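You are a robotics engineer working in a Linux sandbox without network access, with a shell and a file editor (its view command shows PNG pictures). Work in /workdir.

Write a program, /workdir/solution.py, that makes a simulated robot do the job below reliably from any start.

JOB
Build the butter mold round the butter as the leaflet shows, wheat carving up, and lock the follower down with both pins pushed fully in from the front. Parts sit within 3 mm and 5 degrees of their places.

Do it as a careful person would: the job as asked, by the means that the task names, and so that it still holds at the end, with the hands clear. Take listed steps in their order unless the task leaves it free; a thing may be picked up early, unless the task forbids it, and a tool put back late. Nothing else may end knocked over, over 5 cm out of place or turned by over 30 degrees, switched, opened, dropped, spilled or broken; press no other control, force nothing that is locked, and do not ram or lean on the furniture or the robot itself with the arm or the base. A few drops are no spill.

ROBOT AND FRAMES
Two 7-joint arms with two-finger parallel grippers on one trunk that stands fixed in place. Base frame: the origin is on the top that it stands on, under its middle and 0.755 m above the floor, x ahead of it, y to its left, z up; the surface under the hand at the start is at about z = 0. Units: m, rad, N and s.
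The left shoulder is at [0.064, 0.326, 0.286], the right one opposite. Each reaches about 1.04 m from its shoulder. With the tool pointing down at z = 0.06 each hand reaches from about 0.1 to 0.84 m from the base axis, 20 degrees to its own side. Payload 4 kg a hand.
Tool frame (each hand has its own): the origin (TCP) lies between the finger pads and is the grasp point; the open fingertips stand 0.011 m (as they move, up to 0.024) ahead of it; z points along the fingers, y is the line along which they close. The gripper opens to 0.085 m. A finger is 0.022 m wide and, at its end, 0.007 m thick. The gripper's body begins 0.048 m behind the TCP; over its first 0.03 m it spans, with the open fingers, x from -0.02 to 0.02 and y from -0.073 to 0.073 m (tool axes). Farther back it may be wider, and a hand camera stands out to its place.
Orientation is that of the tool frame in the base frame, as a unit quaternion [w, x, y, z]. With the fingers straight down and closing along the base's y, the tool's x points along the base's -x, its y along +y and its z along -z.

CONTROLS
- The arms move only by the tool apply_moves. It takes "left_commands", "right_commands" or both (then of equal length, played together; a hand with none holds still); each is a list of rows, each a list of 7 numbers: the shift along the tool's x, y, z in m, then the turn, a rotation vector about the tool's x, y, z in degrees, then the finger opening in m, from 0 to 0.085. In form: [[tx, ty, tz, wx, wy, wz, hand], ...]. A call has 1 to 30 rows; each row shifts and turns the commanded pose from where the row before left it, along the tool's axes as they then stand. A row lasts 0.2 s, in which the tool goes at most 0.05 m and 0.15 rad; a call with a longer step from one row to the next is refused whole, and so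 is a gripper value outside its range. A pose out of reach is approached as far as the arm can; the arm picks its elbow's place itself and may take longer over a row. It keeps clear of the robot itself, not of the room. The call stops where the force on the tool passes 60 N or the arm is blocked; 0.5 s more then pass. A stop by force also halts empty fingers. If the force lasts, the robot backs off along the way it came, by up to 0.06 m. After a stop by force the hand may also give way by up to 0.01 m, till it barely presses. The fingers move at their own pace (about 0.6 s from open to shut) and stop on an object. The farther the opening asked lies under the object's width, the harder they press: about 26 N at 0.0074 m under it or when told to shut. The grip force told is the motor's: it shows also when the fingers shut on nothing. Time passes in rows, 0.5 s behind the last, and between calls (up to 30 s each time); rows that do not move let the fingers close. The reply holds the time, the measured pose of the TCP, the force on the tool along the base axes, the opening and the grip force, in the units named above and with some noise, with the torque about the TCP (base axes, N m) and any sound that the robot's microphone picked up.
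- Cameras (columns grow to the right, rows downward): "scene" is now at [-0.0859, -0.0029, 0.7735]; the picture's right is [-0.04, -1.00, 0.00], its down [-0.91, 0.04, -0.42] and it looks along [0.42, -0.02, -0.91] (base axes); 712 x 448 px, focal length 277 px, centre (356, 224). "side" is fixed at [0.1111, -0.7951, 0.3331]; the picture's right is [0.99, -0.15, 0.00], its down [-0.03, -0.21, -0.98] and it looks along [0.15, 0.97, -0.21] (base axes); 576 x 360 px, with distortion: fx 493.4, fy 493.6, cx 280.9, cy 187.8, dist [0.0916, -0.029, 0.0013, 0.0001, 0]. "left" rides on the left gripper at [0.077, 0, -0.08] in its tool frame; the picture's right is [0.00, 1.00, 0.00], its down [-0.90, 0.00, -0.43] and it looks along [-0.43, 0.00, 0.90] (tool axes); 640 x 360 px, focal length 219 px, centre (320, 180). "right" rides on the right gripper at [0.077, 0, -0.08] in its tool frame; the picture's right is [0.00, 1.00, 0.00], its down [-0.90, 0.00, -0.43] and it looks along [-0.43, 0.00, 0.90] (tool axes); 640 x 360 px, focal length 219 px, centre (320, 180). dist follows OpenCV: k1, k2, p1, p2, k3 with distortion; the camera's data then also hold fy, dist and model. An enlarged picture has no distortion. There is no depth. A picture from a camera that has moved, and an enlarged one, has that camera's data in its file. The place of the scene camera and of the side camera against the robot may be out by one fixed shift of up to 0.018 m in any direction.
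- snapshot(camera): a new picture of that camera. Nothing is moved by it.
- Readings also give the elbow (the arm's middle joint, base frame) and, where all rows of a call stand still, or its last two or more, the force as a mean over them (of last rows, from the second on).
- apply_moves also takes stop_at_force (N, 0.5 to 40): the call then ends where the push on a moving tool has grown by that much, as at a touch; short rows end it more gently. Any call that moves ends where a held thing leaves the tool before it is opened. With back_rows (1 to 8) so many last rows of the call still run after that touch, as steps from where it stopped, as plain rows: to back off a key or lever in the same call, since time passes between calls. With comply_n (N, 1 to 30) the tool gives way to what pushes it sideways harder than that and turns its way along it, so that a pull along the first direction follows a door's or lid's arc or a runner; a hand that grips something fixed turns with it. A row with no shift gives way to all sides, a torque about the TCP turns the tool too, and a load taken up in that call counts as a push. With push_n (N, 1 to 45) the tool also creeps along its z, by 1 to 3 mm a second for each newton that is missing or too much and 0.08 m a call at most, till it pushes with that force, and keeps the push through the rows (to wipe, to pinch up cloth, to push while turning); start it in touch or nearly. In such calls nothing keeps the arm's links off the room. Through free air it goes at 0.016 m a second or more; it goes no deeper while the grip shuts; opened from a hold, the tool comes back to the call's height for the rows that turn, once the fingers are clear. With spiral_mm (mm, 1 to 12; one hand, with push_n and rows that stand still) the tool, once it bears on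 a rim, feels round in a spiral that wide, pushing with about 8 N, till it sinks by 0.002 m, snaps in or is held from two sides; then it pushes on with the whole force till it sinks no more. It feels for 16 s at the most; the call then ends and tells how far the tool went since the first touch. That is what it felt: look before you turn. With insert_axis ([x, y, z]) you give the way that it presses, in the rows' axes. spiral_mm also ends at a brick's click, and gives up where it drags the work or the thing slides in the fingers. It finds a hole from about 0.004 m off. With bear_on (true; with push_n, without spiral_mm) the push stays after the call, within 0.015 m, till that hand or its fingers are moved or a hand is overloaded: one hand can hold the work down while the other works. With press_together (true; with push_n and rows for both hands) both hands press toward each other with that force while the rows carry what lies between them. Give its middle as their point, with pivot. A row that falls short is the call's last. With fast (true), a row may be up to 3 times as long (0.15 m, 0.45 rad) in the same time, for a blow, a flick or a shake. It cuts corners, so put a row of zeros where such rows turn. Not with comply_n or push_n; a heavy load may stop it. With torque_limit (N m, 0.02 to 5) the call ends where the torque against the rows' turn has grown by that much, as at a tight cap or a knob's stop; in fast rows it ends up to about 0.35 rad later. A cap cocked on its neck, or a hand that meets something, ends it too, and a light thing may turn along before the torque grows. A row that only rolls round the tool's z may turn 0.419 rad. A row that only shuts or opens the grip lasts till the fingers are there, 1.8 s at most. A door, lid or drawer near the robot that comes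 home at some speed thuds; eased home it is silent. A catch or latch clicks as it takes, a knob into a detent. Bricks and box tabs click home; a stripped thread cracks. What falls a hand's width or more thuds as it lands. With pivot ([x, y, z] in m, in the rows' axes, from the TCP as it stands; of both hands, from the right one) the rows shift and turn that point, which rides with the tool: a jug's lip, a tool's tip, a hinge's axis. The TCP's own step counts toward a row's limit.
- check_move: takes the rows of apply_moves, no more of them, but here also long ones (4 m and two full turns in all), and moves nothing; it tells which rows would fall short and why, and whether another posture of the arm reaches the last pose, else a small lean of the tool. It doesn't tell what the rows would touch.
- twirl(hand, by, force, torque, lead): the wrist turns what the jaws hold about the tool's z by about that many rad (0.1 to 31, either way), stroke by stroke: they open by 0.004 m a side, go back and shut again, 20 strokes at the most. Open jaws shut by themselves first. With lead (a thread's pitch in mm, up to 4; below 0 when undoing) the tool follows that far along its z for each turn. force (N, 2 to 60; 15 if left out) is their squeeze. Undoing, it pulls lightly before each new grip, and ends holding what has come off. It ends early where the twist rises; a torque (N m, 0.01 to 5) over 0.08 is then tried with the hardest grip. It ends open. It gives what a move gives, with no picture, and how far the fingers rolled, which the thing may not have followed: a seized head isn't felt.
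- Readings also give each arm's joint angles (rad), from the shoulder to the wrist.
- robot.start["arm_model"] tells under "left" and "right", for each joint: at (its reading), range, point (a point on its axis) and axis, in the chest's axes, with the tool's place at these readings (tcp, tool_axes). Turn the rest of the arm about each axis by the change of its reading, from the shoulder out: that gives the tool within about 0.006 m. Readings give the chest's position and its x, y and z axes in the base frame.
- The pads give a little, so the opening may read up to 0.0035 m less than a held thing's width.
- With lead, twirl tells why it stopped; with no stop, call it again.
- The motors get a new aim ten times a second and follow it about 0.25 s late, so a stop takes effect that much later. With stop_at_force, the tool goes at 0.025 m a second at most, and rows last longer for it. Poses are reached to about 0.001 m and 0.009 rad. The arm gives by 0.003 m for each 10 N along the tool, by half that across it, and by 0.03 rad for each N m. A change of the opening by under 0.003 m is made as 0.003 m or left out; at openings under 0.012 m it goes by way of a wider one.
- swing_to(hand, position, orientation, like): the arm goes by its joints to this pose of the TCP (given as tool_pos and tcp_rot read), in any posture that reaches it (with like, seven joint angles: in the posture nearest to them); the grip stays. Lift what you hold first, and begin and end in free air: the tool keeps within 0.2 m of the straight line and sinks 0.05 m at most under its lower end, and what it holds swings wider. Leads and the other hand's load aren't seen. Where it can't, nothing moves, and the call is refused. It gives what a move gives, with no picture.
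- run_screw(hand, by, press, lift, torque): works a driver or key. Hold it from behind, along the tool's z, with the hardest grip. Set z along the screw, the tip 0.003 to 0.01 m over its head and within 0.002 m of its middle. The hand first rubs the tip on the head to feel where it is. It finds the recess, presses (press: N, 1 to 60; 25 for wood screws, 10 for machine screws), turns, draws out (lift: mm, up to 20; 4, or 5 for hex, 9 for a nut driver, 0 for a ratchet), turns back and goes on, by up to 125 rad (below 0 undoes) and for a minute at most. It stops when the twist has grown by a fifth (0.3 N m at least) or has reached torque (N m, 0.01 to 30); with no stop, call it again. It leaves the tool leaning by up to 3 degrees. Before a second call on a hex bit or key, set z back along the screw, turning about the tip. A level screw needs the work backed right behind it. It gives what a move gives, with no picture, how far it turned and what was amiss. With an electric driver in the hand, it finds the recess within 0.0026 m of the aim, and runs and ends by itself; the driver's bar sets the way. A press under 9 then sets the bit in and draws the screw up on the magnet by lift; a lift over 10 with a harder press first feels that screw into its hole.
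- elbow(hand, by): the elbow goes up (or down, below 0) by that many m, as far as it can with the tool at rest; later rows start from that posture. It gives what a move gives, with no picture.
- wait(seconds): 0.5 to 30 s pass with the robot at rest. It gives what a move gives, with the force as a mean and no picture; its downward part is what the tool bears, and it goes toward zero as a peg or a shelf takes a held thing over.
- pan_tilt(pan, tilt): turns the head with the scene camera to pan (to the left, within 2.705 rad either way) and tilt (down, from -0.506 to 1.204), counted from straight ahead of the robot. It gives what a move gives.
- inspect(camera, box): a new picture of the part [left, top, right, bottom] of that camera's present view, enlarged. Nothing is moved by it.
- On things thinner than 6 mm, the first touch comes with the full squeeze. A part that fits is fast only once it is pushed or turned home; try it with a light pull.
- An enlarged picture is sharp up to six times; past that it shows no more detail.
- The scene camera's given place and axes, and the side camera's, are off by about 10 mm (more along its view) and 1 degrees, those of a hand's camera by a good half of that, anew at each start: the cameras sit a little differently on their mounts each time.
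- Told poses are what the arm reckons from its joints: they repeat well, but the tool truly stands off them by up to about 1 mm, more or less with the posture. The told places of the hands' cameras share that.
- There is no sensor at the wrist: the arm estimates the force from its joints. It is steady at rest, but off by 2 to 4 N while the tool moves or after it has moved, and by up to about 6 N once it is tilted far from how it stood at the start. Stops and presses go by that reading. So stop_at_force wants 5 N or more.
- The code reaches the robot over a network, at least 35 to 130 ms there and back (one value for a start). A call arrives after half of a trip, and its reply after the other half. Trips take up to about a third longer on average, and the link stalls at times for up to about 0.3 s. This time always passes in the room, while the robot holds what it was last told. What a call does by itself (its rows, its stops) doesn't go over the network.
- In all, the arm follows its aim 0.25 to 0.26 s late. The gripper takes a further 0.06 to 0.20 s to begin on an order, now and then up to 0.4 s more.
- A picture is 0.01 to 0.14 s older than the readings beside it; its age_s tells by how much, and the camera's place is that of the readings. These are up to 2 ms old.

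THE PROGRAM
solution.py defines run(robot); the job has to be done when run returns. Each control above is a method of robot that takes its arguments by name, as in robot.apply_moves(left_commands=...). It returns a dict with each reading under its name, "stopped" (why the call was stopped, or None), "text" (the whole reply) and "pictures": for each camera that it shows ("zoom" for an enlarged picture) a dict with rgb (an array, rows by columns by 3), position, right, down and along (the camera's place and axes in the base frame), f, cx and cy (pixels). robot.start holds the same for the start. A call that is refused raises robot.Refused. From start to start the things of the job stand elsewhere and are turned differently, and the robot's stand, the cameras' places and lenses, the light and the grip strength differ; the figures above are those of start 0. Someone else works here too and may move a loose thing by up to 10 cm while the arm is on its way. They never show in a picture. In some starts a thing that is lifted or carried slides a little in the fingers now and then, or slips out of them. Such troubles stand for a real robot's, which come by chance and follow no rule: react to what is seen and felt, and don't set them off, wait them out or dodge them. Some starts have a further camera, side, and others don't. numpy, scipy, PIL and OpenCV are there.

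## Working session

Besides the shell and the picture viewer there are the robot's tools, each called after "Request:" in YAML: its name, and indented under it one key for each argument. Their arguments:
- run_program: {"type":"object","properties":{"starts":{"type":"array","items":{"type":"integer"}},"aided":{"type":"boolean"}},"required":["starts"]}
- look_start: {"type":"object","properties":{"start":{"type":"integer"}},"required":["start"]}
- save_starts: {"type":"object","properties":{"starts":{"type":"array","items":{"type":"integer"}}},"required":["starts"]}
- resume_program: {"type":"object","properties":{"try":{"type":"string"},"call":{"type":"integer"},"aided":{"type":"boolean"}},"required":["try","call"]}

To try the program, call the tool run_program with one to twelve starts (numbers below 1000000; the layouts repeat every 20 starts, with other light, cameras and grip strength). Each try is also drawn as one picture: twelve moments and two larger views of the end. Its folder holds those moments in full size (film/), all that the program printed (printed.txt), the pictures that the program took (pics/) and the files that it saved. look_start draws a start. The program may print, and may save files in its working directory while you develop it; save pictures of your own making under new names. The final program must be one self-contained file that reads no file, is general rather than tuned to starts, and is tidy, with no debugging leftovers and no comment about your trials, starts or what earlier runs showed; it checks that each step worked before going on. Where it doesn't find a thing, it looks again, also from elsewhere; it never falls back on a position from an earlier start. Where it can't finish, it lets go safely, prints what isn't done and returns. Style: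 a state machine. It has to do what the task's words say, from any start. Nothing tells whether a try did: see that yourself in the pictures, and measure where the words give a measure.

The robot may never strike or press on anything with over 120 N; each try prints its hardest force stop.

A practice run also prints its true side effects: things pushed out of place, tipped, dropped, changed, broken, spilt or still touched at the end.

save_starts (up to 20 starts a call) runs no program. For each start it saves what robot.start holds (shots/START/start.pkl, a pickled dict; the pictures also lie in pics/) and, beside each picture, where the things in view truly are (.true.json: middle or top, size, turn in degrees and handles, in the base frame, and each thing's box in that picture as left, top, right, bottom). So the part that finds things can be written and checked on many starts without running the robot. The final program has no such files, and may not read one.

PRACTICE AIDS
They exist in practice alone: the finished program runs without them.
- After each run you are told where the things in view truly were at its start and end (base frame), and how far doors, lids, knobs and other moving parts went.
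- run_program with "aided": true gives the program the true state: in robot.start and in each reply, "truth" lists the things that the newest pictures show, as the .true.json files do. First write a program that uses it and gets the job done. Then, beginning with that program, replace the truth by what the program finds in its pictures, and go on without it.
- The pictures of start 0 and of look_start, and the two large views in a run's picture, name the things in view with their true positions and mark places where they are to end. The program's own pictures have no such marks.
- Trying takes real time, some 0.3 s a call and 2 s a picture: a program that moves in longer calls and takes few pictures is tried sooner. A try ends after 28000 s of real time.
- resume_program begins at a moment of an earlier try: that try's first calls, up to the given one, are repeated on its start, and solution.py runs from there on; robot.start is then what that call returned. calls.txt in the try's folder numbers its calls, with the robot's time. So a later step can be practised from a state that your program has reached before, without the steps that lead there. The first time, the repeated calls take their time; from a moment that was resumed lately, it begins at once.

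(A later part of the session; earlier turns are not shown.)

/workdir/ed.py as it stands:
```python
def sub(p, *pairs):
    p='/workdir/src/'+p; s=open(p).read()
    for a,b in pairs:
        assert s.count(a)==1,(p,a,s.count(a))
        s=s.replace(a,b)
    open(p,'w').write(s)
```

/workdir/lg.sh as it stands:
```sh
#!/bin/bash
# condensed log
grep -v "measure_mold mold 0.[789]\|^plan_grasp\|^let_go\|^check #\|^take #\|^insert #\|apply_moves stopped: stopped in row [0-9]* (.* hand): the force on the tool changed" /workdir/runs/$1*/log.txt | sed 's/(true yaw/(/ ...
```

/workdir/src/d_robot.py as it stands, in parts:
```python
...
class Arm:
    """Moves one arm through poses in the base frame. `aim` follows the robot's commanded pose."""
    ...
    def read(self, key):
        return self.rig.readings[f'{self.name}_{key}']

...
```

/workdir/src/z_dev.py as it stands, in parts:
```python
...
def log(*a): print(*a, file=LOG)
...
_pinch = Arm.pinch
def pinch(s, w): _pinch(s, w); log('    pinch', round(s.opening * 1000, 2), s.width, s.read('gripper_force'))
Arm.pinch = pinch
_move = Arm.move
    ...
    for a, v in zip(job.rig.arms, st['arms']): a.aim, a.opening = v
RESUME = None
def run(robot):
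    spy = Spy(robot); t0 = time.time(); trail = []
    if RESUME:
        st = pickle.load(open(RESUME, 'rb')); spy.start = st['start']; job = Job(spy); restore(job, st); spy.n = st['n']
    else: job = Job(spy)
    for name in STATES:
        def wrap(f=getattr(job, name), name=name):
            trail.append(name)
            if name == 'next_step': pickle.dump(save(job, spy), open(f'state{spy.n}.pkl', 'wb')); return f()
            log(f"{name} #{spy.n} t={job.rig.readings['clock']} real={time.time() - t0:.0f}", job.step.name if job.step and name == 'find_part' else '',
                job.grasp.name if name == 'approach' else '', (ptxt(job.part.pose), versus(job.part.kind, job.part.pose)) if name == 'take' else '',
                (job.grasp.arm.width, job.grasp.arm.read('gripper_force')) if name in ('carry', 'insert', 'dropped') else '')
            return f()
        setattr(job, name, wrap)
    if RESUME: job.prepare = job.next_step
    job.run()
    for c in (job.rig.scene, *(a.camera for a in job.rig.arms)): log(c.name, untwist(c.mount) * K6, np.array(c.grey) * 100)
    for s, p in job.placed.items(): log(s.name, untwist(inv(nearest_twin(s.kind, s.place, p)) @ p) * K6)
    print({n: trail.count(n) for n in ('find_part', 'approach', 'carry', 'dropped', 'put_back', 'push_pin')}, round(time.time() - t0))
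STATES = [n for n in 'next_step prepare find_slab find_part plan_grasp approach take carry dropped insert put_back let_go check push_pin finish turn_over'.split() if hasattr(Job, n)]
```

Request:
run_program:
  starts: [31,33,35,36,37,40]
  aided: true

```text
start 31: the program ran to its end; ended at 1400 s after 374 calls; force stops 0; side effects: none; picture: runs/025_start31/film.png
truly, at the start (base frame, m): carved wheat block middle [0.153, 0.194, 0.018], turned -70.0 degrees; short end wall middle [0.305, 0.215, 0.046], turned 0.0 degrees; long side wall middle [0.28, -0.285, 0.046], turned -90.0 degrees; locking pin middle [0.186, -0.24, 0.03], turned -90.0 degrees; short end wall middle [0.305, 0.15, 0.046], turned 0.0 degrees; long side wall middle [0.345, -0.285, 0.046], turned -90.0 degrees; locking pin middle [0.186, -0.315, 0.03], turned -90.0 degrees; worked butter middle [0.338, -0.005, 0.023], turned -90.0 degrees; follower middle [0.25, 0.085, 0.039], turned 0.0 degrees; dinner candle middle [0.616, 0.328, 0.238], turned 73.0 degrees; leaflet middle [0.615, 0.0, 0.133], turned -90.0 degrees; candlestick middle [0.616, 0.327, 0.07], turned -111.0 degrees; dinner candle middle [0.58, 0.472, 0.238], turned 100.0 degrees; butter making board middle [0.25, -0.07, 0.017], turned -90.0 degrees; serving turntable middle [0.589, -0.537, 0.022], turned to -0.0 degrees (shut 0.0, open 360.0); soapstone slab middle [0.215, -0.07, 0.028], turned -90.0 degrees
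truly, at the end (base frame, m): carved wheat block middle [0.215, -0.07, 0.044], turned -90.0 degrees; short end wall middle [0.215, -0.013, 0.064], turned 0.0 degrees; long side wall middle [0.253, -0.267, 0.035], turned -91.0 degrees; locking pin middle [0.186, -0.239, 0.03], turned -90.0 degrees; short end wall middle [0.216, -0.127, 0.064], turned 0.0 degrees; long side wall middle [0.249, -0.069, 0.064], turned -90.0 degrees; locking pin middle [0.186, -0.315, 0.03], turned -90.0 degrees; worked butter middle [0.216, -0.07, 0.061], turned -90.0 degrees; follower middle [0.25, 0.085, 0.039], turned 0.0 degrees; dinner candle middle [0.58, 0.472, 0.238], turned 100.0 degrees; dinner candle middle [0.616, 0.328, 0.238], turned 73.0 degrees; candlestick middle [0.58, 0.471, 0.07], turned -84.0 degrees; salt shaker middle [0.554, -0.641, 0.06], turned -95.0 degrees; serving turntable middle [0.589, -0.537, 0.022], turned to -0.0 degrees (shut 0.0, open 360.0); pepper shaker middle [0.605, -0.646, 0.06], turned -95.0 degrees
truly, parts that move: serving turntable turns from 0 (shut) to 360 (open) degrees: -0 at the start, -0 to -0 on the way, -0 at the end
the butter slipped out of the fingers; looking for it
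the front wall slipped out of the fingers; looking for it
Stopped: the front wall could not be put in. Not done: the front wall, the follower, the left pin, the right pin
{'find_part': 18, 'approach': 10, 'carry': 7, 'dropped': 2, 'put_back': 0, 'push_pin': 0} 1730

start 33: the program ran to its end; ended at 651 s after 329 calls; force stops 0; side effects: none; picture: runs/025_start33/film.png
truly, at the start (base frame, m): carved wheat block middle [0.205, 0.154, 0.018], turned 159.0 degrees; short end wall middle [0.355, 0.165, 0.046], turned 0.0 degrees; long side wall middle [0.33, -0.335, 0.046], turned -90.0 degrees; locking pin middle [0.236, -0.29, 0.03], turned -90.0 degrees; short end wall middle [0.355, 0.1, 0.046], turned 0.0 degrees; long side wall middle [0.395, -0.335, 0.046], turned -90.0 degrees; locking pin middle [0.236, -0.365, 0.03], turned -90.0 degrees; worked butter middle [0.387, -0.119, 0.023], turned 75.0 degrees; follower middle [0.3, 0.035, 0.039], turned 0.0 degrees; dinner candle middle [0.655, 0.255, 0.238], turned 105.0 degrees; leaflet middle [0.665, -0.05, 0.133], turned -90.0 degrees; serving turntable middle [0.615, -0.673, 0.022], turned to -0.0 degrees (shut 0.0, open 360.0); salt shaker middle [0.584, -0.779, 0.06], turned -93.0 degrees; pepper shaker middle [0.636, -0.781, 0.06], turned -93.0 degrees; soapstone slab middle [0.265, -0.12, 0.028], turned -90.0 degrees; butter making board middle [0.3, -0.12, 0.017], turned -90.0 degrees
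truly, at the end (base frame, m): carved wheat block middle [0.265, -0.12, 0.044], turned 90.0 degrees; short end wall middle [0.266, -0.177, 0.064], turned 0.0 degrees; long side wall middle [0.231, -0.12, 0.064], turned -90.0 degrees; locking pin middle [0.259, -0.089, 0.086], turned -90.0 degrees; short end wall middle [0.266, -0.063, 0.064], turned 0.0 degrees; long side wall middle [0.299, -0.12, 0.064], turned -90.0 degrees; locking pin middle [0.259, -0.151, 0.086], turned -90.0 degrees; worked butter middle [0.268, -0.121, 0.061], turned 89.0 degrees; follower middle [0.266, -0.12, 0.099], turned 90.0 degrees; dinner candle middle [0.651, 0.431, 0.238], turned 104.0 degrees; dinner candle middle [0.655, 0.255, 0.238], turned 105.0 degrees
truly, parts that move: serving turntable turns from 0 (shut) to 360 (open) degrees: -0 at the start, -0 to -0 on the way, -0 at the end
The mold is built and both pins are in.
{'find_part': 9, 'approach': 9, 'carry': 9, 'dropped': 0, 'put_back': 0, 'push_pin': 2} 726

start 35: the program ran to its end; ended at 737 s after 387 calls; force stops 0; side effects: none; picture: runs/025_start35/film.png
truly, at the start (base frame, m): carved wheat block middle [0.169, 0.215, 0.017], turned -129.0 degrees; short end wall middle [0.355, 0.315, 0.046], turned 0.0 degrees; long side wall middle [0.33, -0.185, 0.046], turned -90.0 degrees; locking pin middle [0.236, -0.14, 0.03], turned -90.0 degrees; short end wall middle [0.355, 0.25, 0.046], turned 0.0 degrees; long side wall middle [0.395, -0.185, 0.046], turned -90.0 degrees; locking pin middle [0.236, -0.215, 0.03], turned -90.0 degrees; worked butter middle [0.388, 0.095, 0.023], turned -90.0 degrees; follower middle [0.3, 0.185, 0.039], turned 0.0 degrees; dinner candle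 middle [0.655, 0.387, 0.238], turned 110.0 degrees; butter making board middle [0.3, 0.03, 0.017], turned -90.0 degrees; soapstone slab middle [0.265, 0.03, 0.028], turned -90.0 degrees; leaflet middle [0.665, 0.1, 0.133], turned -90.0 degrees; candlestick middle [0.656, 0.386, 0.07], turned -74.0 degrees; dinner candle middle [0.694, 0.58, 0.238], turned 86.0 degrees
truly, at the end (base frame, m): carved wheat block middle [0.266, 0.03, 0.044], turned -90.0 degrees; short end wall middle [0.266, 0.087, 0.064], turned 0.0 degrees; long side wall middle [0.231, 0.029, 0.064], turned -90.0 degrees; locking pin middle [0.259, -0.002, 0.086], turned -90.0 degrees; short end wall middle [0.266, -0.027, 0.064], turned 0.0 degrees; long side wall middle [0.299, 0.029, 0.064], turned -90.0 degrees; locking pin middle [0.259, 0.06, 0.086], turned -90.0 degrees; worked butter middle [0.267, 0.03, 0.061], turned -90.0 degrees; follower middle [0.266, 0.03, 0.099], turned 90.0 degrees; dinner candle middle [0.655, 0.387, 0.238], turned 110.0 degrees; salt shaker middle [0.561, -0.527, 0.06], turned -125.0 degrees; pepper shaker middle [0.603, -0.556, 0.06], turned -125.0 degrees; dinner candle middle [0.694, 0.58, 0.238], turned 86.0 degrees
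truly, parts that move: serving turntable turns from 0 (shut) to 360 (open) degrees: -0 at the start, -0 to -0 on the way, -0 at the end
The mold is built and both pins are in.
{'find_part': 10, 'approach': 10, 'carry': 10, 'dropped': 0, 'put_back': 0, 'push_pin': 2} 836

start 36: the program ran to its end; ended at 713 s after 354 calls; force stops 0; side effects: mold butter broken; picture: runs/025_start36/film.png
truly, at the start (base frame, m): carved wheat block middle [0.206, 0.233, 0.018], turned -113.0 degrees; short end wall middle [0.355, 0.215, 0.046], turned 0.0 degrees; long side wall middle [0.33, -0.285, 0.046], turned -90.0 degrees; locking pin middle [0.236, -0.24, 0.03], turned -90.0 degrees; short end wall middle [0.355, 0.15, 0.046], turned 0.0 degrees; long side wall middle [0.395, -0.285, 0.046], turned -90.0 degrees; locking pin middle [0.236, -0.315, 0.03], turned -90.0 degrees; worked butter middle [0.402, 0.041, 0.023], turned -85.0 degrees; follower middle [0.3, 0.085, 0.039], turned 0.0 degrees; dinner candle middle [0.652, 0.357, 0.238], turned 84.0 degrees; leaflet middle [0.665, 0.0, 0.133], turned -90.0 degrees; butter making board middle [0.3, -0.07, 0.017], turned -90.0 degrees; soapstone slab middle [0.265, -0.07, 0.028], turned -90.0 degrees; candlestick middle [0.652, 0.356, 0.07], turned -101.0 degrees; dinner candle middle [0.697, 0.474, 0.238], turned 100.0 degrees
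truly, at the end (base frame, m): carved wheat block middle [0.265, -0.07, 0.044], turned -90.0 degrees; short end wall middle [0.266, -0.127, 0.064], turned 0.0 degrees; long side wall middle [0.231, -0.07, 0.064], turned -90.0 degrees; locking pin middle [0.259, -0.039, 0.086], turned -90.0 degrees; short end wall middle [0.266, -0.013, 0.064], turned 0.0 degrees; long side wall middle [0.299, -0.07, 0.064], turned -90.0 degrees; locking pin middle [0.259, -0.102, 0.086], turned -90.0 degrees; worked butter middle [0.266, -0.071, 0.061], turned -89.0 degrees; follower middle [0.266, -0.071, 0.099], turned 90.0 degrees; dinner candle middle [0.652, 0.357, 0.238], turned 84.0 degrees; dinner candle middle [0.697, 0.474, 0.238], turned 100.0 degrees
truly, parts that move: serving turntable turns from 0 (shut) to 360 (open) degrees: -0 at the start, -0 to -0 on the way, -0 at the end
The mold is built and both pins are in.
{'find_part': 9, 'approach': 10, 'carry': 9, 'dropped': 0, 'put_back': 0, 'push_pin': 2} 813

start 37: the program ran to its end; ended at 664 s after 326 calls; force stops 0; side effects: none; picture: runs/025_start37/film.png
truly, at the start (base frame, m): carved wheat block middle [0.207, 0.237, 0.018], turned 59.0 degrees; short end wall middle [0.355, 0.215, 0.046], turned 0.0 degrees; long side wall middle [0.33, -0.285, 0.046], turned -90.0 degrees; locking pin middle [0.236, -0.24, 0.03], turned -90.0 degrees; short end wall middle [0.355, 0.15, 0.046], turned 0.0 degrees; long side wall middle [0.395, -0.285, 0.046], turned -90.0 degrees; locking pin middle [0.236, -0.315, 0.03], turned -90.0 degrees; worked butter middle [0.38, -0.043, 0.023], turned 82.0 degrees; follower middle [0.3, 0.085, 0.039], turned 0.0 degrees; leaflet middle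 [0.665, 0.0, 0.133], turned -90.0 degrees; dinner candle middle [0.674, 0.329, 0.238], turned 101.0 degrees; butter making board middle [0.3, -0.07, 0.017], turned -90.0 degrees; soapstone slab middle [0.265, -0.07, 0.028], turned -90.0 degrees; candlestick middle [0.674, 0.327, 0.07], turned -84.0 degrees; dinner candle middle [0.68, 0.473, 0.238], turned 95.0 degrees; serving turntable middle [0.659, -0.577, 0.022], turned to -0.0 degrees (shut 0.0, open 360.0)
truly, at the end (base frame, m): carved wheat block middle [0.265, -0.07, 0.044], turned 90.0 degrees; short end wall middle [0.266, -0.127, 0.064], turned 0.0 degrees; long side wall middle [0.231, -0.071, 0.064], turned -90.0 degrees; locking pin middle [0.259, -0.04, 0.086], turned -90.0 degrees; short end wall middle [0.266, -0.013, 0.064], turned 0.0 degrees; long side wall middle [0.299, -0.071, 0.064], turned -90.0 degrees; locking pin middle [0.259, -0.102, 0.086], turned -90.0 degrees; worked butter middle [0.266, -0.07, 0.061], turned 90.0 degrees; follower middle [0.266, -0.07, 0.099], turned -90.0 degrees; dinner candle middle [0.68, 0.473, 0.238], turned 95.0 degrees; dinner candle middle [0.674, 0.329, 0.238], turned 101.0 degrees
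truly, parts that move: serving turntable turns from 0 (shut) to 360 (open) degrees: -0 at the start, -0 to -0 on the way, -0 at the end
The mold is built and both pins are in.
{'find_part': 9, 'approach': 9, 'carry': 9, 'dropped': 0, 'put_back': 0, 'push_pin': 2} 735

start 40: the program ran to its end; ended at 748 s after 369 calls; force stops 0; side effects: none; picture: runs/025_start40/film.png
truly, at the start (base frame, m): carved wheat block middle [0.168, 0.223, 0.017], turned 142.0 degrees; short end wall middle [0.355, 0.315, 0.046], turned 0.0 degrees; long side wall middle [0.33, -0.185, 0.046], turned -90.0 degrees; locking pin middle [0.236, -0.14, 0.03], turned -90.0 degrees; short end wall middle [0.355, 0.25, 0.046], turned 0.0 degrees; long side wall middle [0.395, -0.185, 0.046], turned -90.0 degrees; locking pin middle [0.236, -0.215, 0.03], turned -90.0 degrees; worked butter middle [0.388, 0.095, 0.023], turned -90.0 degrees; follower middle [0.3, 0.185, 0.039], turned 0.0 degrees; dinner candle middle [0.685, 0.421, 0.238], turned 118.0 degrees; leaflet middle [0.665, 0.1, 0.133], turned -90.0 degrees; butter making board middle [0.3, 0.03, 0.017], turned -90.0 degrees; soapstone slab middle [0.265, 0.03, 0.028], turned -90.0 degrees
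truly, at the end (base frame, m): carved wheat block middle [0.265, 0.03, 0.044], turned -90.0 degrees; short end wall middle [0.266, 0.087, 0.064], turned 0.0 degrees; long side wall middle [0.231, 0.029, 0.064], turned -90.0 degrees; locking pin middle [0.259, -0.002, 0.086], turned -90.0 degrees; short end wall middle [0.266, -0.027, 0.064], turned 0.0 degrees; long side wall middle [0.299, 0.03, 0.064], turned -90.0 degrees; locking pin middle [0.259, 0.061, 0.086], turned -90.0 degrees; worked butter middle [0.265, 0.03, 0.061], turned -90.0 degrees; follower middle [0.265, 0.03, 0.099], turned 90.0 degrees; dinner candle middle [0.685, 0.421, 0.238], turned 118.0 degrees; dinner candle middle [0.695, 0.583, 0.238], turned 83.0 degrees; salt shaker middle [0.584, -0.627, 0.06], turned -108.0 degrees
truly, parts that move: serving turntable turns from 0 (shut) to 360 (open) degrees: -0 at the start, -0 to -0 on the way, -0 at the end
The mold is built and both pins are in.
{'find_part': 10, 'approach': 13, 'carry': 9, 'dropped': 0, 'put_back': 0, 'push_pin': 2} 877
```

```bash
cd /workdir; ./lg.sh 025_start31 170 | grep -v "still_there\|measure_mold" | awk '/find_part.*the butter/{f=1} f' | head -90
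```

```text
find_part #117 t=268.1 real=322 the butter 
approach #123 t=283.2 real=332 ('left', 10, 0, 0, 0) 
 [29] approach butter 0.97 [339.9 -5.2 10.1] [89.9 0. 0.] err [1.9 -0.2 -1.9] ( -90.0 tilt 0)
 search butter 0.03 [(0.97, 340, -5, 10), (0.71, 350, -6, 11), (0.55, 329, -5, 11)]
 [30] approach butter 0.94 [0.9, 0.98] [339.3 -5.5 11.4] [89.9 0. 0.] err [1.3 -0.5 -0.6] ( -90.0 tilt 0)
 move left True off [0.5 0.5 0.4] 0.1 [-0.2, 0.4, -1.3] 
 [31] take butter 0.97 [339.6 -5.2 11.7] [89.9 -0.2 -0.2] err [1.6 -0.2 -0.3] ( -90.0 tilt 0)
 pinch 48.7 0.048 3.4
carry #141 t=312.9 real=355 (0.048, 3.4)
 #143 apply_moves stopped: stopped in row 5 (left hand): the held thing left the tool; the commanded pose is now the measu
 move left False off [80.6 42.5 -3.4] 0.4 [-0.4, 0.1, -1.6] [0.63, 0.49, -0.487, 1.813, 0.288, 0.904, 0.328]
dropped #143 t=315.8 real=358 (0.048, 0.1)
 [33] check butter 0.07 [0.11, 0.02] [216. -71. 50.8] [90. 0.4 1.4] err [-143.7 -160.9 38.8] ( -89.0 tilt 0)
 [35] check butter 0.07 [0.1, 0.02] [217.2 -68.7 54.3] [89.4 -2.3 0.4] err [-142.7 -159.2 42.3] ( -89.0 tilt 0)
 [37] check butter 0.05 [0.07, 0.02] [216.4 -72.5 51.5] [89.6 -0.4 0.3] err [-143.5 -162.5 39.5] ( -89.0 tilt 0)
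find_part #156 t=330.8 real=374 the butter 
 search butter 0.22 [(0.99, 364, 90, 8), (0.71, 353, 89, 10), (0.66, 363, 96, 10), (0.6, 367, 89, 11)]
approach #161 t=343.1 real=389 ('left', 0, 0, 0, 0) 
 [38] approach butter 1.00 [361.7 89.2 11.1] [91.3 0. 0.] err [1.7 -0.8 -0.9] ( -89.0 tilt 0)
 search butter 0.03 [(1.0, 362, 89, 11)]
 [39] approach butter 0.95 [0.95, 0.95] [361.4 89.2 11.9] [91.3 0. 0.] err [1.4 -0.8 -0.1] ( -89.0 tilt 0)
 move left True off [-0.1 -0.4 -0.1] 0.1 [-0.4, 0.6, 0.0] 
 [40] take butter 1.00 [361.3 89.6 11.7] [91.4 -0. -0.1] err [1.3 -0.4 -0.3] ( -89.0 tilt 0)
 pinch 48.6 0.048 3.0
carry #181 t=378.3 real=413 (0.048, 3.0)
 [42] measure_hold butter 0.95 [0.96, 0.93] [218.5 -70.3 136.8] [89.9 0.7 0.2] err [1.6 -0.2 -0.2] ( -90.0 tilt 0)
 [44] measure_hold butter 0.92 [0.96, 0.85] [216.2 -69.9 106.] [89.9 -0.1 0.4] err [1.2 0. -0.] ( -90.0 tilt 0)
 move left True off [0.7 0.7 0.8] 0.1 [-0.5, 0.8, -2.0] 
 [46] check butter 0.99 [1.0, 0.99] [216.9 -70.8 50.3] [90.4 0.5 -0.] err [0.9 -0.7 0.3] ( -90.0 tilt 0)
find_part #197 t=395.3 real=434 the back wall 
approach #202 t=406.0 real=441 ('right', 0, 0, 0, 1) 
 [47] approach side wall 0.89 [345.5 -285.3 13.] [89.9 0. 0.] err [0.5 -0.3 1.] ( -90.0 tilt 0)
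 search side wall 0.03 [(0.89, 346, -285, 13)]
 [48] approach side wall 0.92 [0.89, 0.96] [345.5 -285.3 12.8] [89.9 0. 0.] err [0.5 -0.3 0.8] ( -90.0 tilt 0)
 move right True off [-0.1 -0.1 0.2] 0.2 [1.1, -0.7, -0.1] 
 [49] take side wall 0.99 [345.5 -285.5 13.2] [90. 0.1 -0.] err [0.5 -0.5 1.2] ( -90.0 tilt 0)
carry #209 t=425.7 real=459 (0.012, 28.6)
 [51] measure_hold side wall 0.92 [0.66, 0.97] [250.7 -72.8 135.2] [-90. 0. -0.1] err [0.8 -1.8 0.2] ( -90.0 tilt 0)
 [53] measure_hold side wall 0.89 [0.67, 0.93] [250.5 -70.5 106.2] [-90. -0. -0.1] err [0.5 -1.5 0.2] ( -90.0 tilt 0)
 move right False off [0.1 0.1 3.3] 0.1 [0.8, -0.6, 2.8] 
 [55] check side wall 0.95 [0.93, 0.96] [250. -70.1 30.7] [-90. -0.1 -0.1] err [1.1 -1. 0.7] ( -90.0 tilt 0)
find_part #225 t=444.9 real=485 the front wall 
approach #230 t=457.2 real=494 ('left', 20, 0, 0, 0) 
 [56] approach side wall 0.90 [281.6 -285.7 11.9] [89.9 0. 0.] err [1.6 -0.7 -0.1] ( -90.0 tilt 0)
 search side wall 0.03 [(0.9, 282, -286, 12)]
 [57] approach side wall 0.87 [0.87, 0.85] [281. -285.5 13.7] [90. 0. 0.] err [1. -0.5 1.7] ( -90.0 tilt 0)
 move left True off [0.4 0.3 -0.5] 0.0 [0.0, 0.5, -1.4] 
 [58] take side wall 0.99 [281. -285.5 13.3] [90. -0. 0.] err [1. -0.5 1.3] ( -90.0 tilt 0)
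carry #237 t=476.5 real=512 (0.012, 28.7)
 #239 apply_moves stopped: stopped in row 4 (left hand): the held thing left the tool; the commanded pose is now the measu
 move left False off [97. -207. -7.2] 0.3 [-0.9, 0.5, -1.9] [1.033, 0.901, -0.478, 0.892, 0.374, 1.415, 0.168]
dropped #239 t=478.9 real=515 (0.0, 22.0)
find_part #240 t=479.9 real=515 the front wall 
 search side wall 0.22 []
 search side wall 0.22 []
 search side wall 0.22 []
 search side wall 0.22 []
 search side wall 0.22 [(0.53, 266, -90, 36), (0.51, 269, -37, 41)]
find_part #251 t=568.3 real=658 the front wall 
 search side wall 0.22 []
 search side wall 0.22 []
 search side wall 0.22 []
 search side wall 0.22 []
 search side wall 0.22 []
 search side wall 0.22 [(0.52, 267, -86, 40)]
find_part #263 t=663.0 real=800 the front wall 
 search side wall 0.22 []
 search side wall 0.22 []
 search side wall 0.22 [(0.57, 217, -257, 14)]
approach #266 t=663.0 real=851 ('left', 0, 0, 0, 0) 
 [59] approach side wall 0.31 [214.6 -258.8 11.9] [90.6 0.4 9.9] err [-32.6 8.4 10.4] ( -91.0 tilt 77)
 search side wall 0.03 []
find_part #268 t=705.0 real=856 the front wall 
 move left False off [-1.8 0.9 -0.1] 0.4 [-0.4, 1.4, -0.7] [-0.532, 0.234, 0.436, 1.684, -0.377, 1.747, -0.492]
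 search side wall 0.22 []
 search side wall 0.22 []
 search side wall 0.22 [(0.52, 218, -265, 14)]
 search side wall 0.22 []
 search side wall 0.22 []
 search side wall 0.22 [(0.53, 262, -73, 33)]
find_part #282 t=806.1 real=981 the front wall 
 search side wall 0.22 []
 search side wall 0.22 []
 search side wall 0.22 []
 search side wall 0.22 []
 search side wall 0.22 []
 search side wall 0.22 []
 search side wall 0.22 []
 search side wall 0.22 []
 search side wall 0.22 []
```

```bash
cd /workdir && for r in 025_start36 025_start33; do ./lg.sh $r 170 | grep -v "still_there" | awk '/find_part.*the butter/{f=1} /find_part.*the back wall/{f=0} f'; done; grep -h "pinch" runs/025*/log.txt
```

```text
find_part #128 t=297.2 real=364 the butter 
approach #134 t=312.0 real=373 ('left', 0, 0, 0, 0) 
 [30] approach butter 0.99 [404.6 39.4 11.] [95.4 0. 0.] err [2.6 -1.6 -1.] ( -85.0 tilt 0)
 search butter 0.03 [(0.99, 405, 39, 11), (0.61, 405, 34, 11)]
 [31] approach butter 0.89 [0.84, 0.93] [403.9 39.1 11.7] [95.1 0. 0.] err [1.9 -1.9 -0.3] ( -85.0 tilt 0)
 move left True off [-0.4 -0.2 0.1] 0.2 [-0.5, 1.2, -0.2] 
 [32] take butter 0.99 [403.3 40.1 11.7] [95.3 0.2 -0.1] err [1.3 -0.9 -0.3] ( -85.0 tilt 0)
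 pinch 44.7 0.0456 1.9
carry #170 t=364.7 real=414 (0.0456, 1.9)
 [34] measure_hold butter 0.92 [0.94, 0.87] [267.2 -69.3 136.2] [89.9 0.3 0.1] err [1.2 -1.3 0.2] ( -90.0 tilt 0)
 [36] measure_hold butter 0.87 [0.95, 0.71] [266. -71.7 106.5] [89.8 0.3 0.1] err [1. -0.7 -0.5] ( -90.0 tilt 0)
 move left True off [-0. 0.2 0.4] 0.3 [-0.6, 0.8, -0.3] 
 [38] check butter 0.74 [0.67, 0.81] [265.8 -73.4 50.5] [90.2 0.2 -0.2] err [0.8 -2.3 0.5] ( -90.0 tilt 0)
find_part #116 t=258.2 real=310 the butter 
approach #122 t=273.7 real=319 ('left', 0, 0, 0, 0) 
 [29] approach butter 0.97 [386.6 -119.9 11.4] [75.4 0. 0.] err [-0.4 -0.9 -0.6] ( 75.0 tilt 0)
 search butter 0.03 [(0.97, 387, -120, 11)]
 [30] approach butter 0.95 [0.91, 0.99] [386.4 -119.9 11.7] [75.3 0. 0.] err [-0.6 -0.9 -0.3] ( 75.0 tilt 0)
 move left True off [0.4 -0.3 -0.3] 0.1 [0.8, -0.8, 1.1] 
 [31] take butter 0.99 [386.2 -119.9 11.8] [75.3 0.2 -0.2] err [-0.9 -0.9 -0.2] ( 75.0 tilt 0)
 pinch 48.0 0.0483 2.9
carry #148 t=313.8 real=350 (0.0483, 2.9)
 [33] measure_hold butter 0.96 [0.96, 0.95] [263.5 -121.1 136.4] [89.9 0.1 -0.1] err [-0.5 -1.1 0.4] ( 90.0 tilt 0)
 [35] measure_hold butter 0.96 [0.97, 0.93] [264.6 -121.9 105.9] [89.9 0.1 -0.1] err [-0.5 -0.9 -0.1] ( 90.0 tilt 0)
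 move left True off [0.1 1.1 0.6] 0.3 [1.2, -0.6, -0.6] 
 [37] check butter 0.99 [0.99, 0.98] [264.2 -121.7 50.9] [90.6 0.9 -0.1] err [-0.8 -1.5 0.9] ( 90.0 tilt 0)
    pinch 48.7 0.048 3.4
    pinch 48.6 0.048 3.0
    pinch 48.0 0.0483 2.9
    pinch 47.6 0.0483 2.8
    pinch 48.6 0.048 3.8
    pinch 44.7 0.0456 1.9
    pinch 48.5 0.048 3.8
    pinch 48.3 0.0479 4.4
```

```bash
cd /workdir && ls runs/025_start31/pics | sed -n '60,100p' | tr '\n' ' '; ls runs/025_start31/film; sed -n '238,252p' runs/025_start31/calls.txt | tr '\n' ';'
```

```text
086_zoom.png 089_zoom.json 089_zoom.png 092_zoom.json 092_zoom.png 094_left.json 094_left.png 101_left.json 101_left.png 102_zoom.json 102_zoom.png 104_left.json 104_left.png 105_zoom.json 105_zoom.png 112_left.json 112_left.png 113_zoom.json 113_zoom.png 118_zoom.json 118_zoom.png 122_zoom.json 122_zoom.png 125_zoom.json 125_zoom.png 127_right.json 127_right.png 134_right.json 134_right.png 135_zoom.json 135_zoom.png 137_right.json 137_right.png 138_zoom.json 138_zoom.png 144_right.json 144_right.png 145_zoom.json 145_zoom.png 151_zoom.json 151_zoom.png 00_0s.png
01_43s.png
02_81s.png
03_153s.png
04_216s.png
05_307s.png
06_424s.png
07_623s.png
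08_826s.png
09_1024s.png
10_1236s.png
11_1400s.png
238 477.7 s apply_moves;239 478.9 s apply_moves;240 479.9 s apply_moves;241 485.9 s apply_moves;242 487.3 s apply_moves;243 487.4 s inspect;244 509.5 s snapshot;245 526.4 s check_move;246 530.2 s apply_moves;247 530.3 s snapshot;248 545.1 s check_move;249 547.3 s apply_moves;250 547.4 s snapshot;251 568.3 s apply_moves;252 568.5 s inspect;
```

```bash
cd /workdir && ls runs/025_start31/pics | grep png | sed -n '68,100p' | tr '\n' ' '; python3 - <<'E'
import cv2,glob,numpy as np
fs=sorted(glob.glob('/workdir/runs/025_start31/pics/*.png'))
fs=[f for f in fs if 243<=int(f.split('/')[-1][:3])<=285]
print([f.split('/')[-1] for f in fs])
pick=[fs[0]]+[f for f in fs if 'right' in f][:2]+[f for f in fs if f.split('/')[-1][:3] in('267','268','269')][:1]
ims=[cv2.imread(f) for f in pick]; print(pick)
out=np.zeros((448+360,1352,3),np.uint8)
for im,(y,x) in zip(ims,((0,0),(0,712),(448,0),(448,712))): im=im[:out.shape[0]-y,:out.shape[1]-x]; out[y:y+im.shape[0],x:x+im.shape[1]]=im
cv2.imwrite('/workdir/v/a.png',out)
E
```

```text
231_left.png 232_zoom.png 237_zoom.png 240_right.png 242_right.png 245_right.png 251_right.png 252_zoom.png 254_right.png 255_zoom.png 261_right.png 262_zoom.png 267_zoom.png 270_left.png 272_left.png 275_left.png 282_zoom.png 283_scene.png 286_left.png 290_left.png 292_zoom.png 293_scene.png 296_left.png 300_left.png 303_left.png 306_zoom.png 307_scene.png 310_left.png 313_zoom.png 314_scene.png 317_left.png 320_left.png 324_left.png ['245_right.png', '251_right.png', '252_zoom.png', '254_right.png', '255_zoom.png', '261_right.png', '262_zoom.png', '267_zoom.png', '270_left.png', '272_left.png', '275_left.png', '282_zoom.png', '283_scene.png']
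['/workdir/runs/025_start31/pics/245_right.png', '/workdir/runs/025_start31/pics/245_right.png', '/workdir/runs/025_start31/pics/251_right.png', '/workdir/runs/025_start31/pics/267_zoom.png']
```

View /workdir/v/a.png

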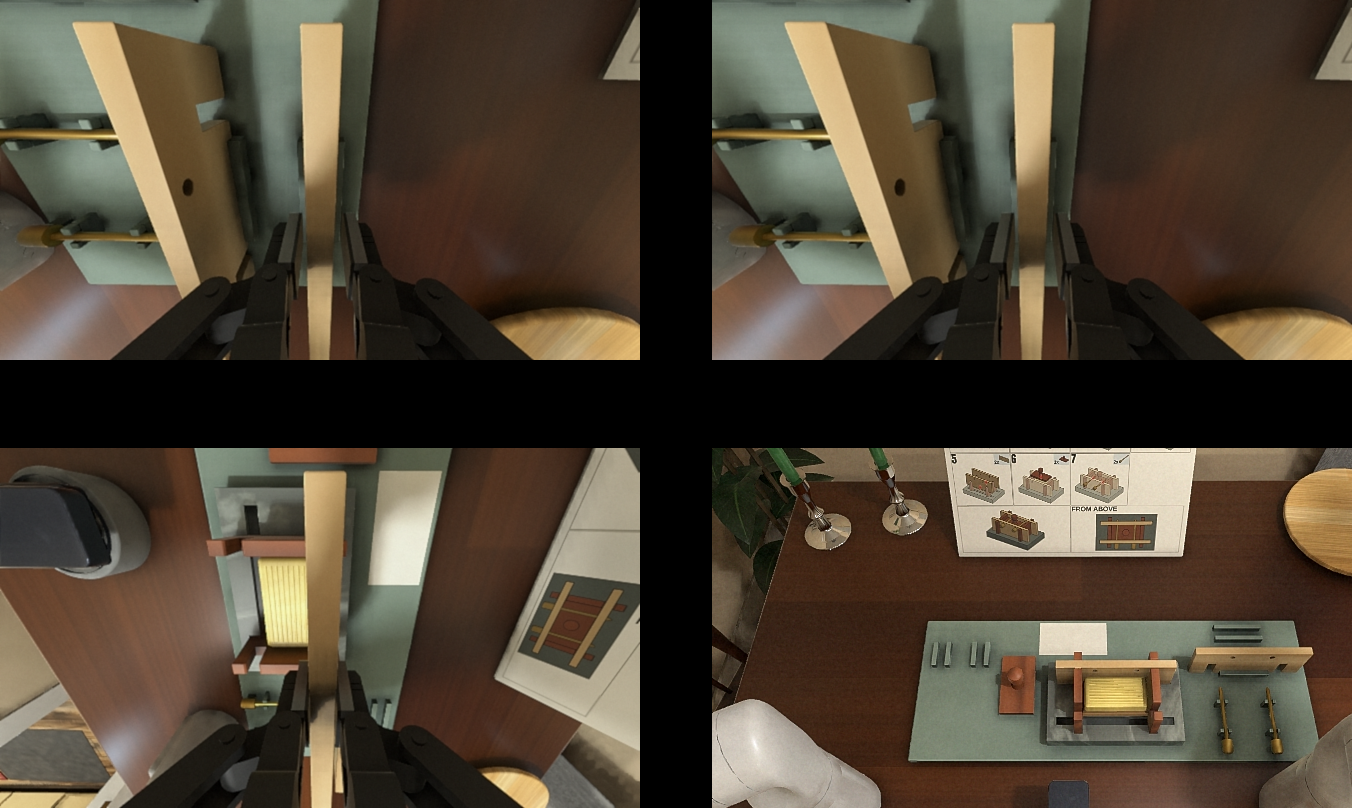

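```bash
cd /workdir && cat > pv.py <<'E'
import cv2,glob,sys,numpy as np
run=sys.argv[1]; ims=[cv2.imread(glob.glob(f'/workdir/runs/{run}*/pics/{int(n):03d}_*.png')[0]) for n in sys.argv[2:]]
H=max(i.shape[0] for i in ims); W=max(i.shape[1] for i in ims); c=min(2,len(ims)); r=(len(ims)+c-1)//c
out=np.zeros((r*H,c*W,3),np.uint8)
for i,im in enumerate(ims): out[i//c*H:i//c*H+im.shape[0],i%c*W:i%c*W+im.shape[1]]=im
cv2.imwrite('/workdir/v/a.png',out)
E
python3 pv.py 025_start31 292 303
```

```text
(no output)
```

View /workdir/v/a.png

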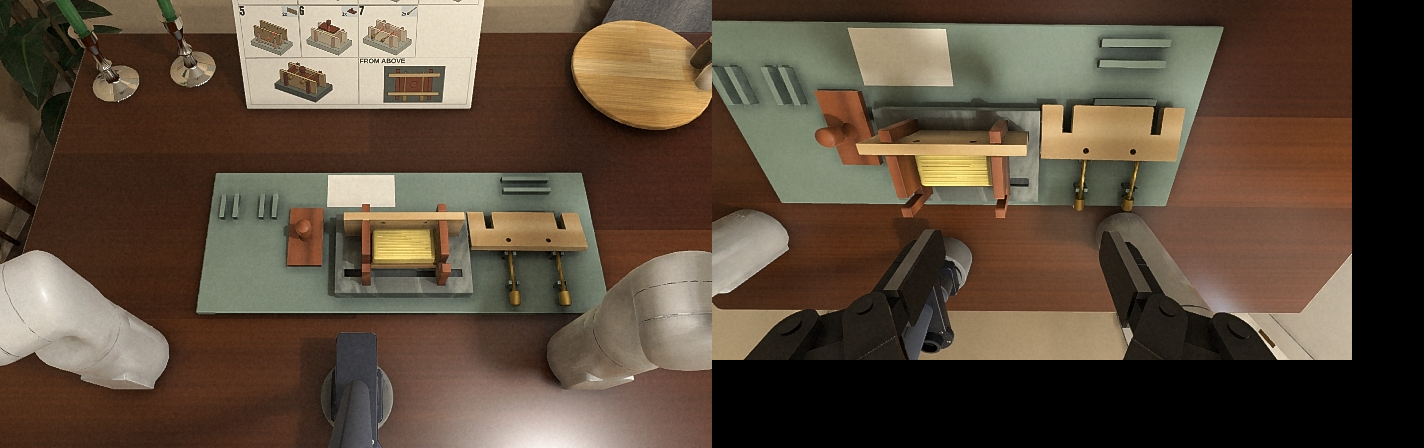

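```bash
cd /workdir && python3 - <<'E'
from ed import sub
sub('z_dev.py',("""def pinch(s, w): _pinch(s, w); log('    pinch', round(s.opening * 1000, 2), s.width, s.read('gripper_force'))
""","""STROKES = []
_grip = Arm.grip
def grip(s, o): _grip(s, o); STROKES.append(f"{o * 1000:.1f}>{s.width * 1000:.1f}:{s.read('gripper_force')}")
Arm.grip = grip
def pinch(s, w): STROKES.clear(); r = _pinch(s, w); log('    pinch', ' '.join(STROKES)); return r
"""),
("""    if RESUME: job.prepare = job.next_step
""","""    if RESUME: job.prepare = job.next_step
    if UNTIL is not None:
        inner = job.next_step
        job.next_step = lambda: inner() if len(job.placed) < UNTIL else None
"""),("RESUME = None\n","RESUME = UNTIL = None\n"))
E
cat > build.sh <<'E'
#!/bin/bash
cd /workdir; cat src/a_geom.py src/b_vision.py src/c_kit.py src/d_robot.py src/e_job.py > solution.py
[ "$1" = dev ] && cat src/z_dev.py >> solution.py
[ -n "$2" ] && echo "RESUME = '$(ls /workdir/runs/$2*/state$3.pkl)'" >> solution.py
[ -n "$4" ] && echo "$4" >> solution.py
python3 -m py_compile solution.py && wc -l solution.py
E
./build.sh dev 025_start36 128 "UNTIL = 4"; ./lg.sh 025_start33 170 | grep -v "still_there\|search" | awk '/find_part.*the back wall/{f=1} /find_part.*left pin/{f=0} f'
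```

```text
1479 solution.py
find_part #164 t=329.6 real=370 the back wall 
approach #169 t=339.9 real=377 ('right', 0, 0, 0, 1) 
 [38] approach side wall 0.85 [394.5 -335.9 13.2] [90. 0. 0.] err [-0.5 -0.9 1.2] ( -90.0 tilt 0)
 [39] approach side wall 0.86 [0.84, 0.91] [394.7 -336. 13.7] [90.1 0. 0.] err [-0.3 -1. 1.7] ( -90.0 tilt 0)
 move right True off [-0. -0.2 0.1] 0.2 [-1.3, 2.1, 1.4] 
 [40] take side wall 0.97 [394.5 -336. 13.9] [90.1 0.3 0.] err [-0.5 -0.8 1.9] ( -90.0 tilt 0)
carry #176 t=358.6 real=396 (0.012, 39.7)
 [42] measure_hold side wall 0.90 [0.94, 0.88] [298.3 -120.8 135.] [-90. -0. -0.1] err [-0.6 -1.8 1.] ( -90.0 tilt 0)
 [44] measure_hold side wall 0.91 [0.94, 0.89] [298.6 -121. 104.9] [-89.9 0.2 -0.1] err [-0.3 -1.1 -0.1] ( -90.0 tilt 0)
 move right False off [0.3 -0.2 3.7] 0.2 [-2.4, 2.2, 0.5] 
 [46] check side wall 0.91 [0.97, 0.88] [298.6 -121.7 31.1] [-89.9 -0.2 -0.2] err [-0.3 -1.6 1.1] ( -90.0 tilt 0)
find_part #192 t=378.0 real=422 the front wall 
approach #197 t=390.6 real=430 ('right', 0, 0, 0, 1) 
 [47] approach side wall 0.87 [329.6 -336.2 13.1] [90.1 0. 0.] err [-0.4 -1.2 1.1] ( -90.0 tilt 0)
 [48] approach side wall 0.89 [0.86, 0.94] [329.7 -336.3 13.5] [90.1 0. 0.] err [-0.3 -1.3 1.5] ( -90.0 tilt 0)
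 move right True off [0.5 -0.2 -1.1] 0.4 [-2.6, 0.5, 1.2] 
 [49] take side wall 0.96 [329.4 -336.2 13.8] [90. 0.2 -0.] err [-0.6 -1.1 1.8] ( -90.0 tilt 0)
carry #204 t=408.9 real=447 (0.012, 39.9)
 [51] measure_hold side wall 0.93 [0.91, 0.94] [231.5 -120.6 136.1] [-89.8 0.1 -0.1] err [-0.4 -1.6 1.1] ( -90.0 tilt 0)
 [53] measure_hold side wall 0.91 [0.91, 0.91] [230.5 -121.5 105.2] [-89.8 0.3 -0.] err [-0.5 -1.6 0.2] ( -90.0 tilt 0)
 move right False off [0.1 -0.4 3.4] 0.2 [-2.1, 0.8, 0.5] 
 [55] check side wall 0.95 [0.96, 0.91] [230.5 -122.5 30.4] [-90.1 0.3 -0.2] err [-0.4 -1.7 0.4] ( -90.0 tilt 0)
find_part #220 t=428.7 real=475 the follower 
approach #225 t=441.5 real=482 ('left', 0, 0, 90, 0) 
 [56] approach follower 0.79 [298.8 33.6 12.2] [0.1 0. 0.] err [-1.2 -1.4 0.2] ( 0.0 tilt 0)
 [57] approach follower 0.79 [0.79, 0.8] [298.9 33.8 12.] [0.1 0. 0.] err [-1.1 -1.2 -0.] ( 0.0 tilt 0)
 move left True off [0.2 0. -0.1] 0.2 [-0.2, 0.8, 0.3] 
 [58] take follower 0.84 [299. 33.6 12.1] [0.1 -0.1 0.4] err [-1.1 -1.5 0.1] ( 0.0 tilt 0)
carry #232 t=459.5 real=501 (0.0237, 39.3)
 [60] measure_hold follower 0.52 [0.56, 0.48] [265. -123.3 137.1] [89.3 0.2 4.7] err [4.2 -1.3 1.] ( 89.0 tilt 0)
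 [61] measure_hold follower 0.73 [0.76, 0.71] [262.5 -123.5 135.8] [89.8 0.5 0.3] err [-0.3 -1.2 -0.2] ( 89.0 tilt 0)
 [63] measure_hold follower 0.76 [0.79, 0.72] [264. -121.3 105.9] [89.9 -0.5 1.7] err [-1.2 -1.5 -0.2] ( 90.0 tilt 0)
 [64] measure_hold follower 0.76 [0.79, 0.72] [264. -121.3 105.9] [89.9 -0.5 1.7] err [-1.2 -1.5 -0.2] ( 90.0 tilt 0)
 move left True off [0. -0. -0.1] 0.3 [0.1, 0.5, 0.8] 
 [66] check follower 0.75 [0.79, 0.65] [265.3 -121.3 72.1] [90. -0.2 0.] err [-0.7 -1.4 0.1] ( 90.0 tilt 0)
```

Request:
resume_program:
  try: "025_start36"
  call: 128
  aided: true

```text
start 36: the program ran to its end; ended at 377 s after 58 calls; force stops 0; side effects: mold butter broken; picture: runs/026_start36/film.png
truly, at the start (base frame, m): carved wheat block middle [0.206, 0.233, 0.018], turned -113.0 degrees; short end wall middle [0.355, 0.215, 0.046], turned 0.0 degrees; long side wall middle [0.33, -0.285, 0.046], turned -90.0 degrees; locking pin middle [0.236, -0.24, 0.03], turned -90.0 degrees; short end wall middle [0.355, 0.15, 0.046], turned 0.0 degrees; long side wall middle [0.395, -0.285, 0.046], turned -90.0 degrees; locking pin middle [0.236, -0.315, 0.03], turned -90.0 degrees; worked butter middle [0.402, 0.041, 0.023], turned -85.0 degrees; follower middle [0.3, 0.085, 0.039], turned 0.0 degrees; dinner candle middle [0.652, 0.357, 0.238], turned 84.0 degrees; leaflet middle [0.665, 0.0, 0.133], turned -90.0 degrees; butter making board middle [0.3, -0.07, 0.017], turned -90.0 degrees; soapstone slab middle [0.265, -0.07, 0.028], turned -90.0 degrees; candlestick middle [0.652, 0.356, 0.07], turned -101.0 degrees; dinner candle middle [0.697, 0.474, 0.238], turned 100.0 degrees
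truly, at the end (base frame, m): carved wheat block middle [0.265, -0.07, 0.044], turned -90.0 degrees; short end wall middle [0.265, -0.127, 0.064], turned 0.0 degrees; long side wall middle [0.33, -0.285, 0.046], turned -90.0 degrees; locking pin middle [0.236, -0.24, 0.03], turned -90.0 degrees; short end wall middle [0.264, -0.013, 0.064], turned 0.0 degrees; long side wall middle [0.395, -0.285, 0.046], turned -90.0 degrees; locking pin middle [0.236, -0.315, 0.03], turned -90.0 degrees; worked butter middle [0.266, -0.071, 0.061], turned -90.0 degrees; follower middle [0.3, 0.085, 0.039], turned 0.0 degrees; soapstone slab middle [0.265, -0.07, 0.028], turned -90.0 degrees; butter making board middle [0.3, -0.07, 0.017], turned -90.0 degrees; leaflet middle [0.665, 0.0, 0.133], turned -90.0 degrees
{'find_part': 1, 'approach': 1, 'carry': 1, 'dropped': 0, 'put_back': 0, 'push_pin': 0} 62
```

```bash
cd /workdir && grep "pinch\|take butter" runs/026*/log.txt; grep -h "^carry" runs/025_start36/log.txt | head -2; ls runs/02[0-3]*/ | head -30; grep -n "def run" -A45 runs/021_start24/solution.py | tail -60 | cut -c1-200
```

```text
    [3] take butter 0.99  [403.6  40.   11.5] [95.3  0.1 -0.1] err [ 1.6 -1.  -0.5] (true yaw -85.0 tilt 0)
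    pinch 54.1>54.4:0.0 50.7>51.2:0.3 53.3>54.4:0.1 49.9>50.4:0.1 52.7>53.1:0.1 49.3>49.6:0.4 52.4>52.5:0.1 49.0>49.6:0.1 52.2>52.8:0.0 48.8>49.3:1.1 52.1>52.0:0.0 48.7>49.3:1.1 52.0>52.5:0.1 48.6>48.8:1.8 51.9>51.5:0.1 48.5>49.6:0.0 51.7>52.8:0.0 48.3>48.8:0.0 51.4>51.5:0.1 48.0>47.7:0.0 51.0>50.9:0.1 47.6>47.7:0.1 50.4>50.9:0.0 47.0>46.7:0.1 49.7>49.6:0.0 46.3>46.7:0.0 48.9>49.6:0.0 45.5>46.1:1.1 48.1>49.3:0.0 44.7>44.5:5.1
carry #55 t=181.9 real=233    (0.0541, 42.5)
carry #83 t=226.7 real=281    (0.012, 43.1)
runs/020_start24/:
calls.txt
film
film.png
pics
printed.txt
solution.py

runs/021_start24/:
calls.txt
film
film.png
pics
printed.txt
solution.py

runs/022_start24/:
calls.txt
film
film.png
fit1.pkl
fit10.pkl
fit100.pkl
fit101.pkl
fit103.pkl
fit105.pkl
fit11.pkl
fit12.pkl
fit14.pkl
fit16.pkl
2:def run(robot):
3-    def g(w, n=1, dz=0, dy=0):
4-        r=robot.apply_moves(left_commands=[[0,dy,dz,0,0,0,w]]*n)
5-        return r
6-    for end in (0.0491,0.049,0.0489,0.0488,0.0487,0.0486):
7-      for step in (0.0031,0.004):
8-        out=[]
9-        for _ in range(12):
10-            g(end+step); r=g(end); out.append(f"{r['left_width']*1000:.1f}/{r['left_gripper_force']}")
11-        print(end,step,' '.join(out))
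```

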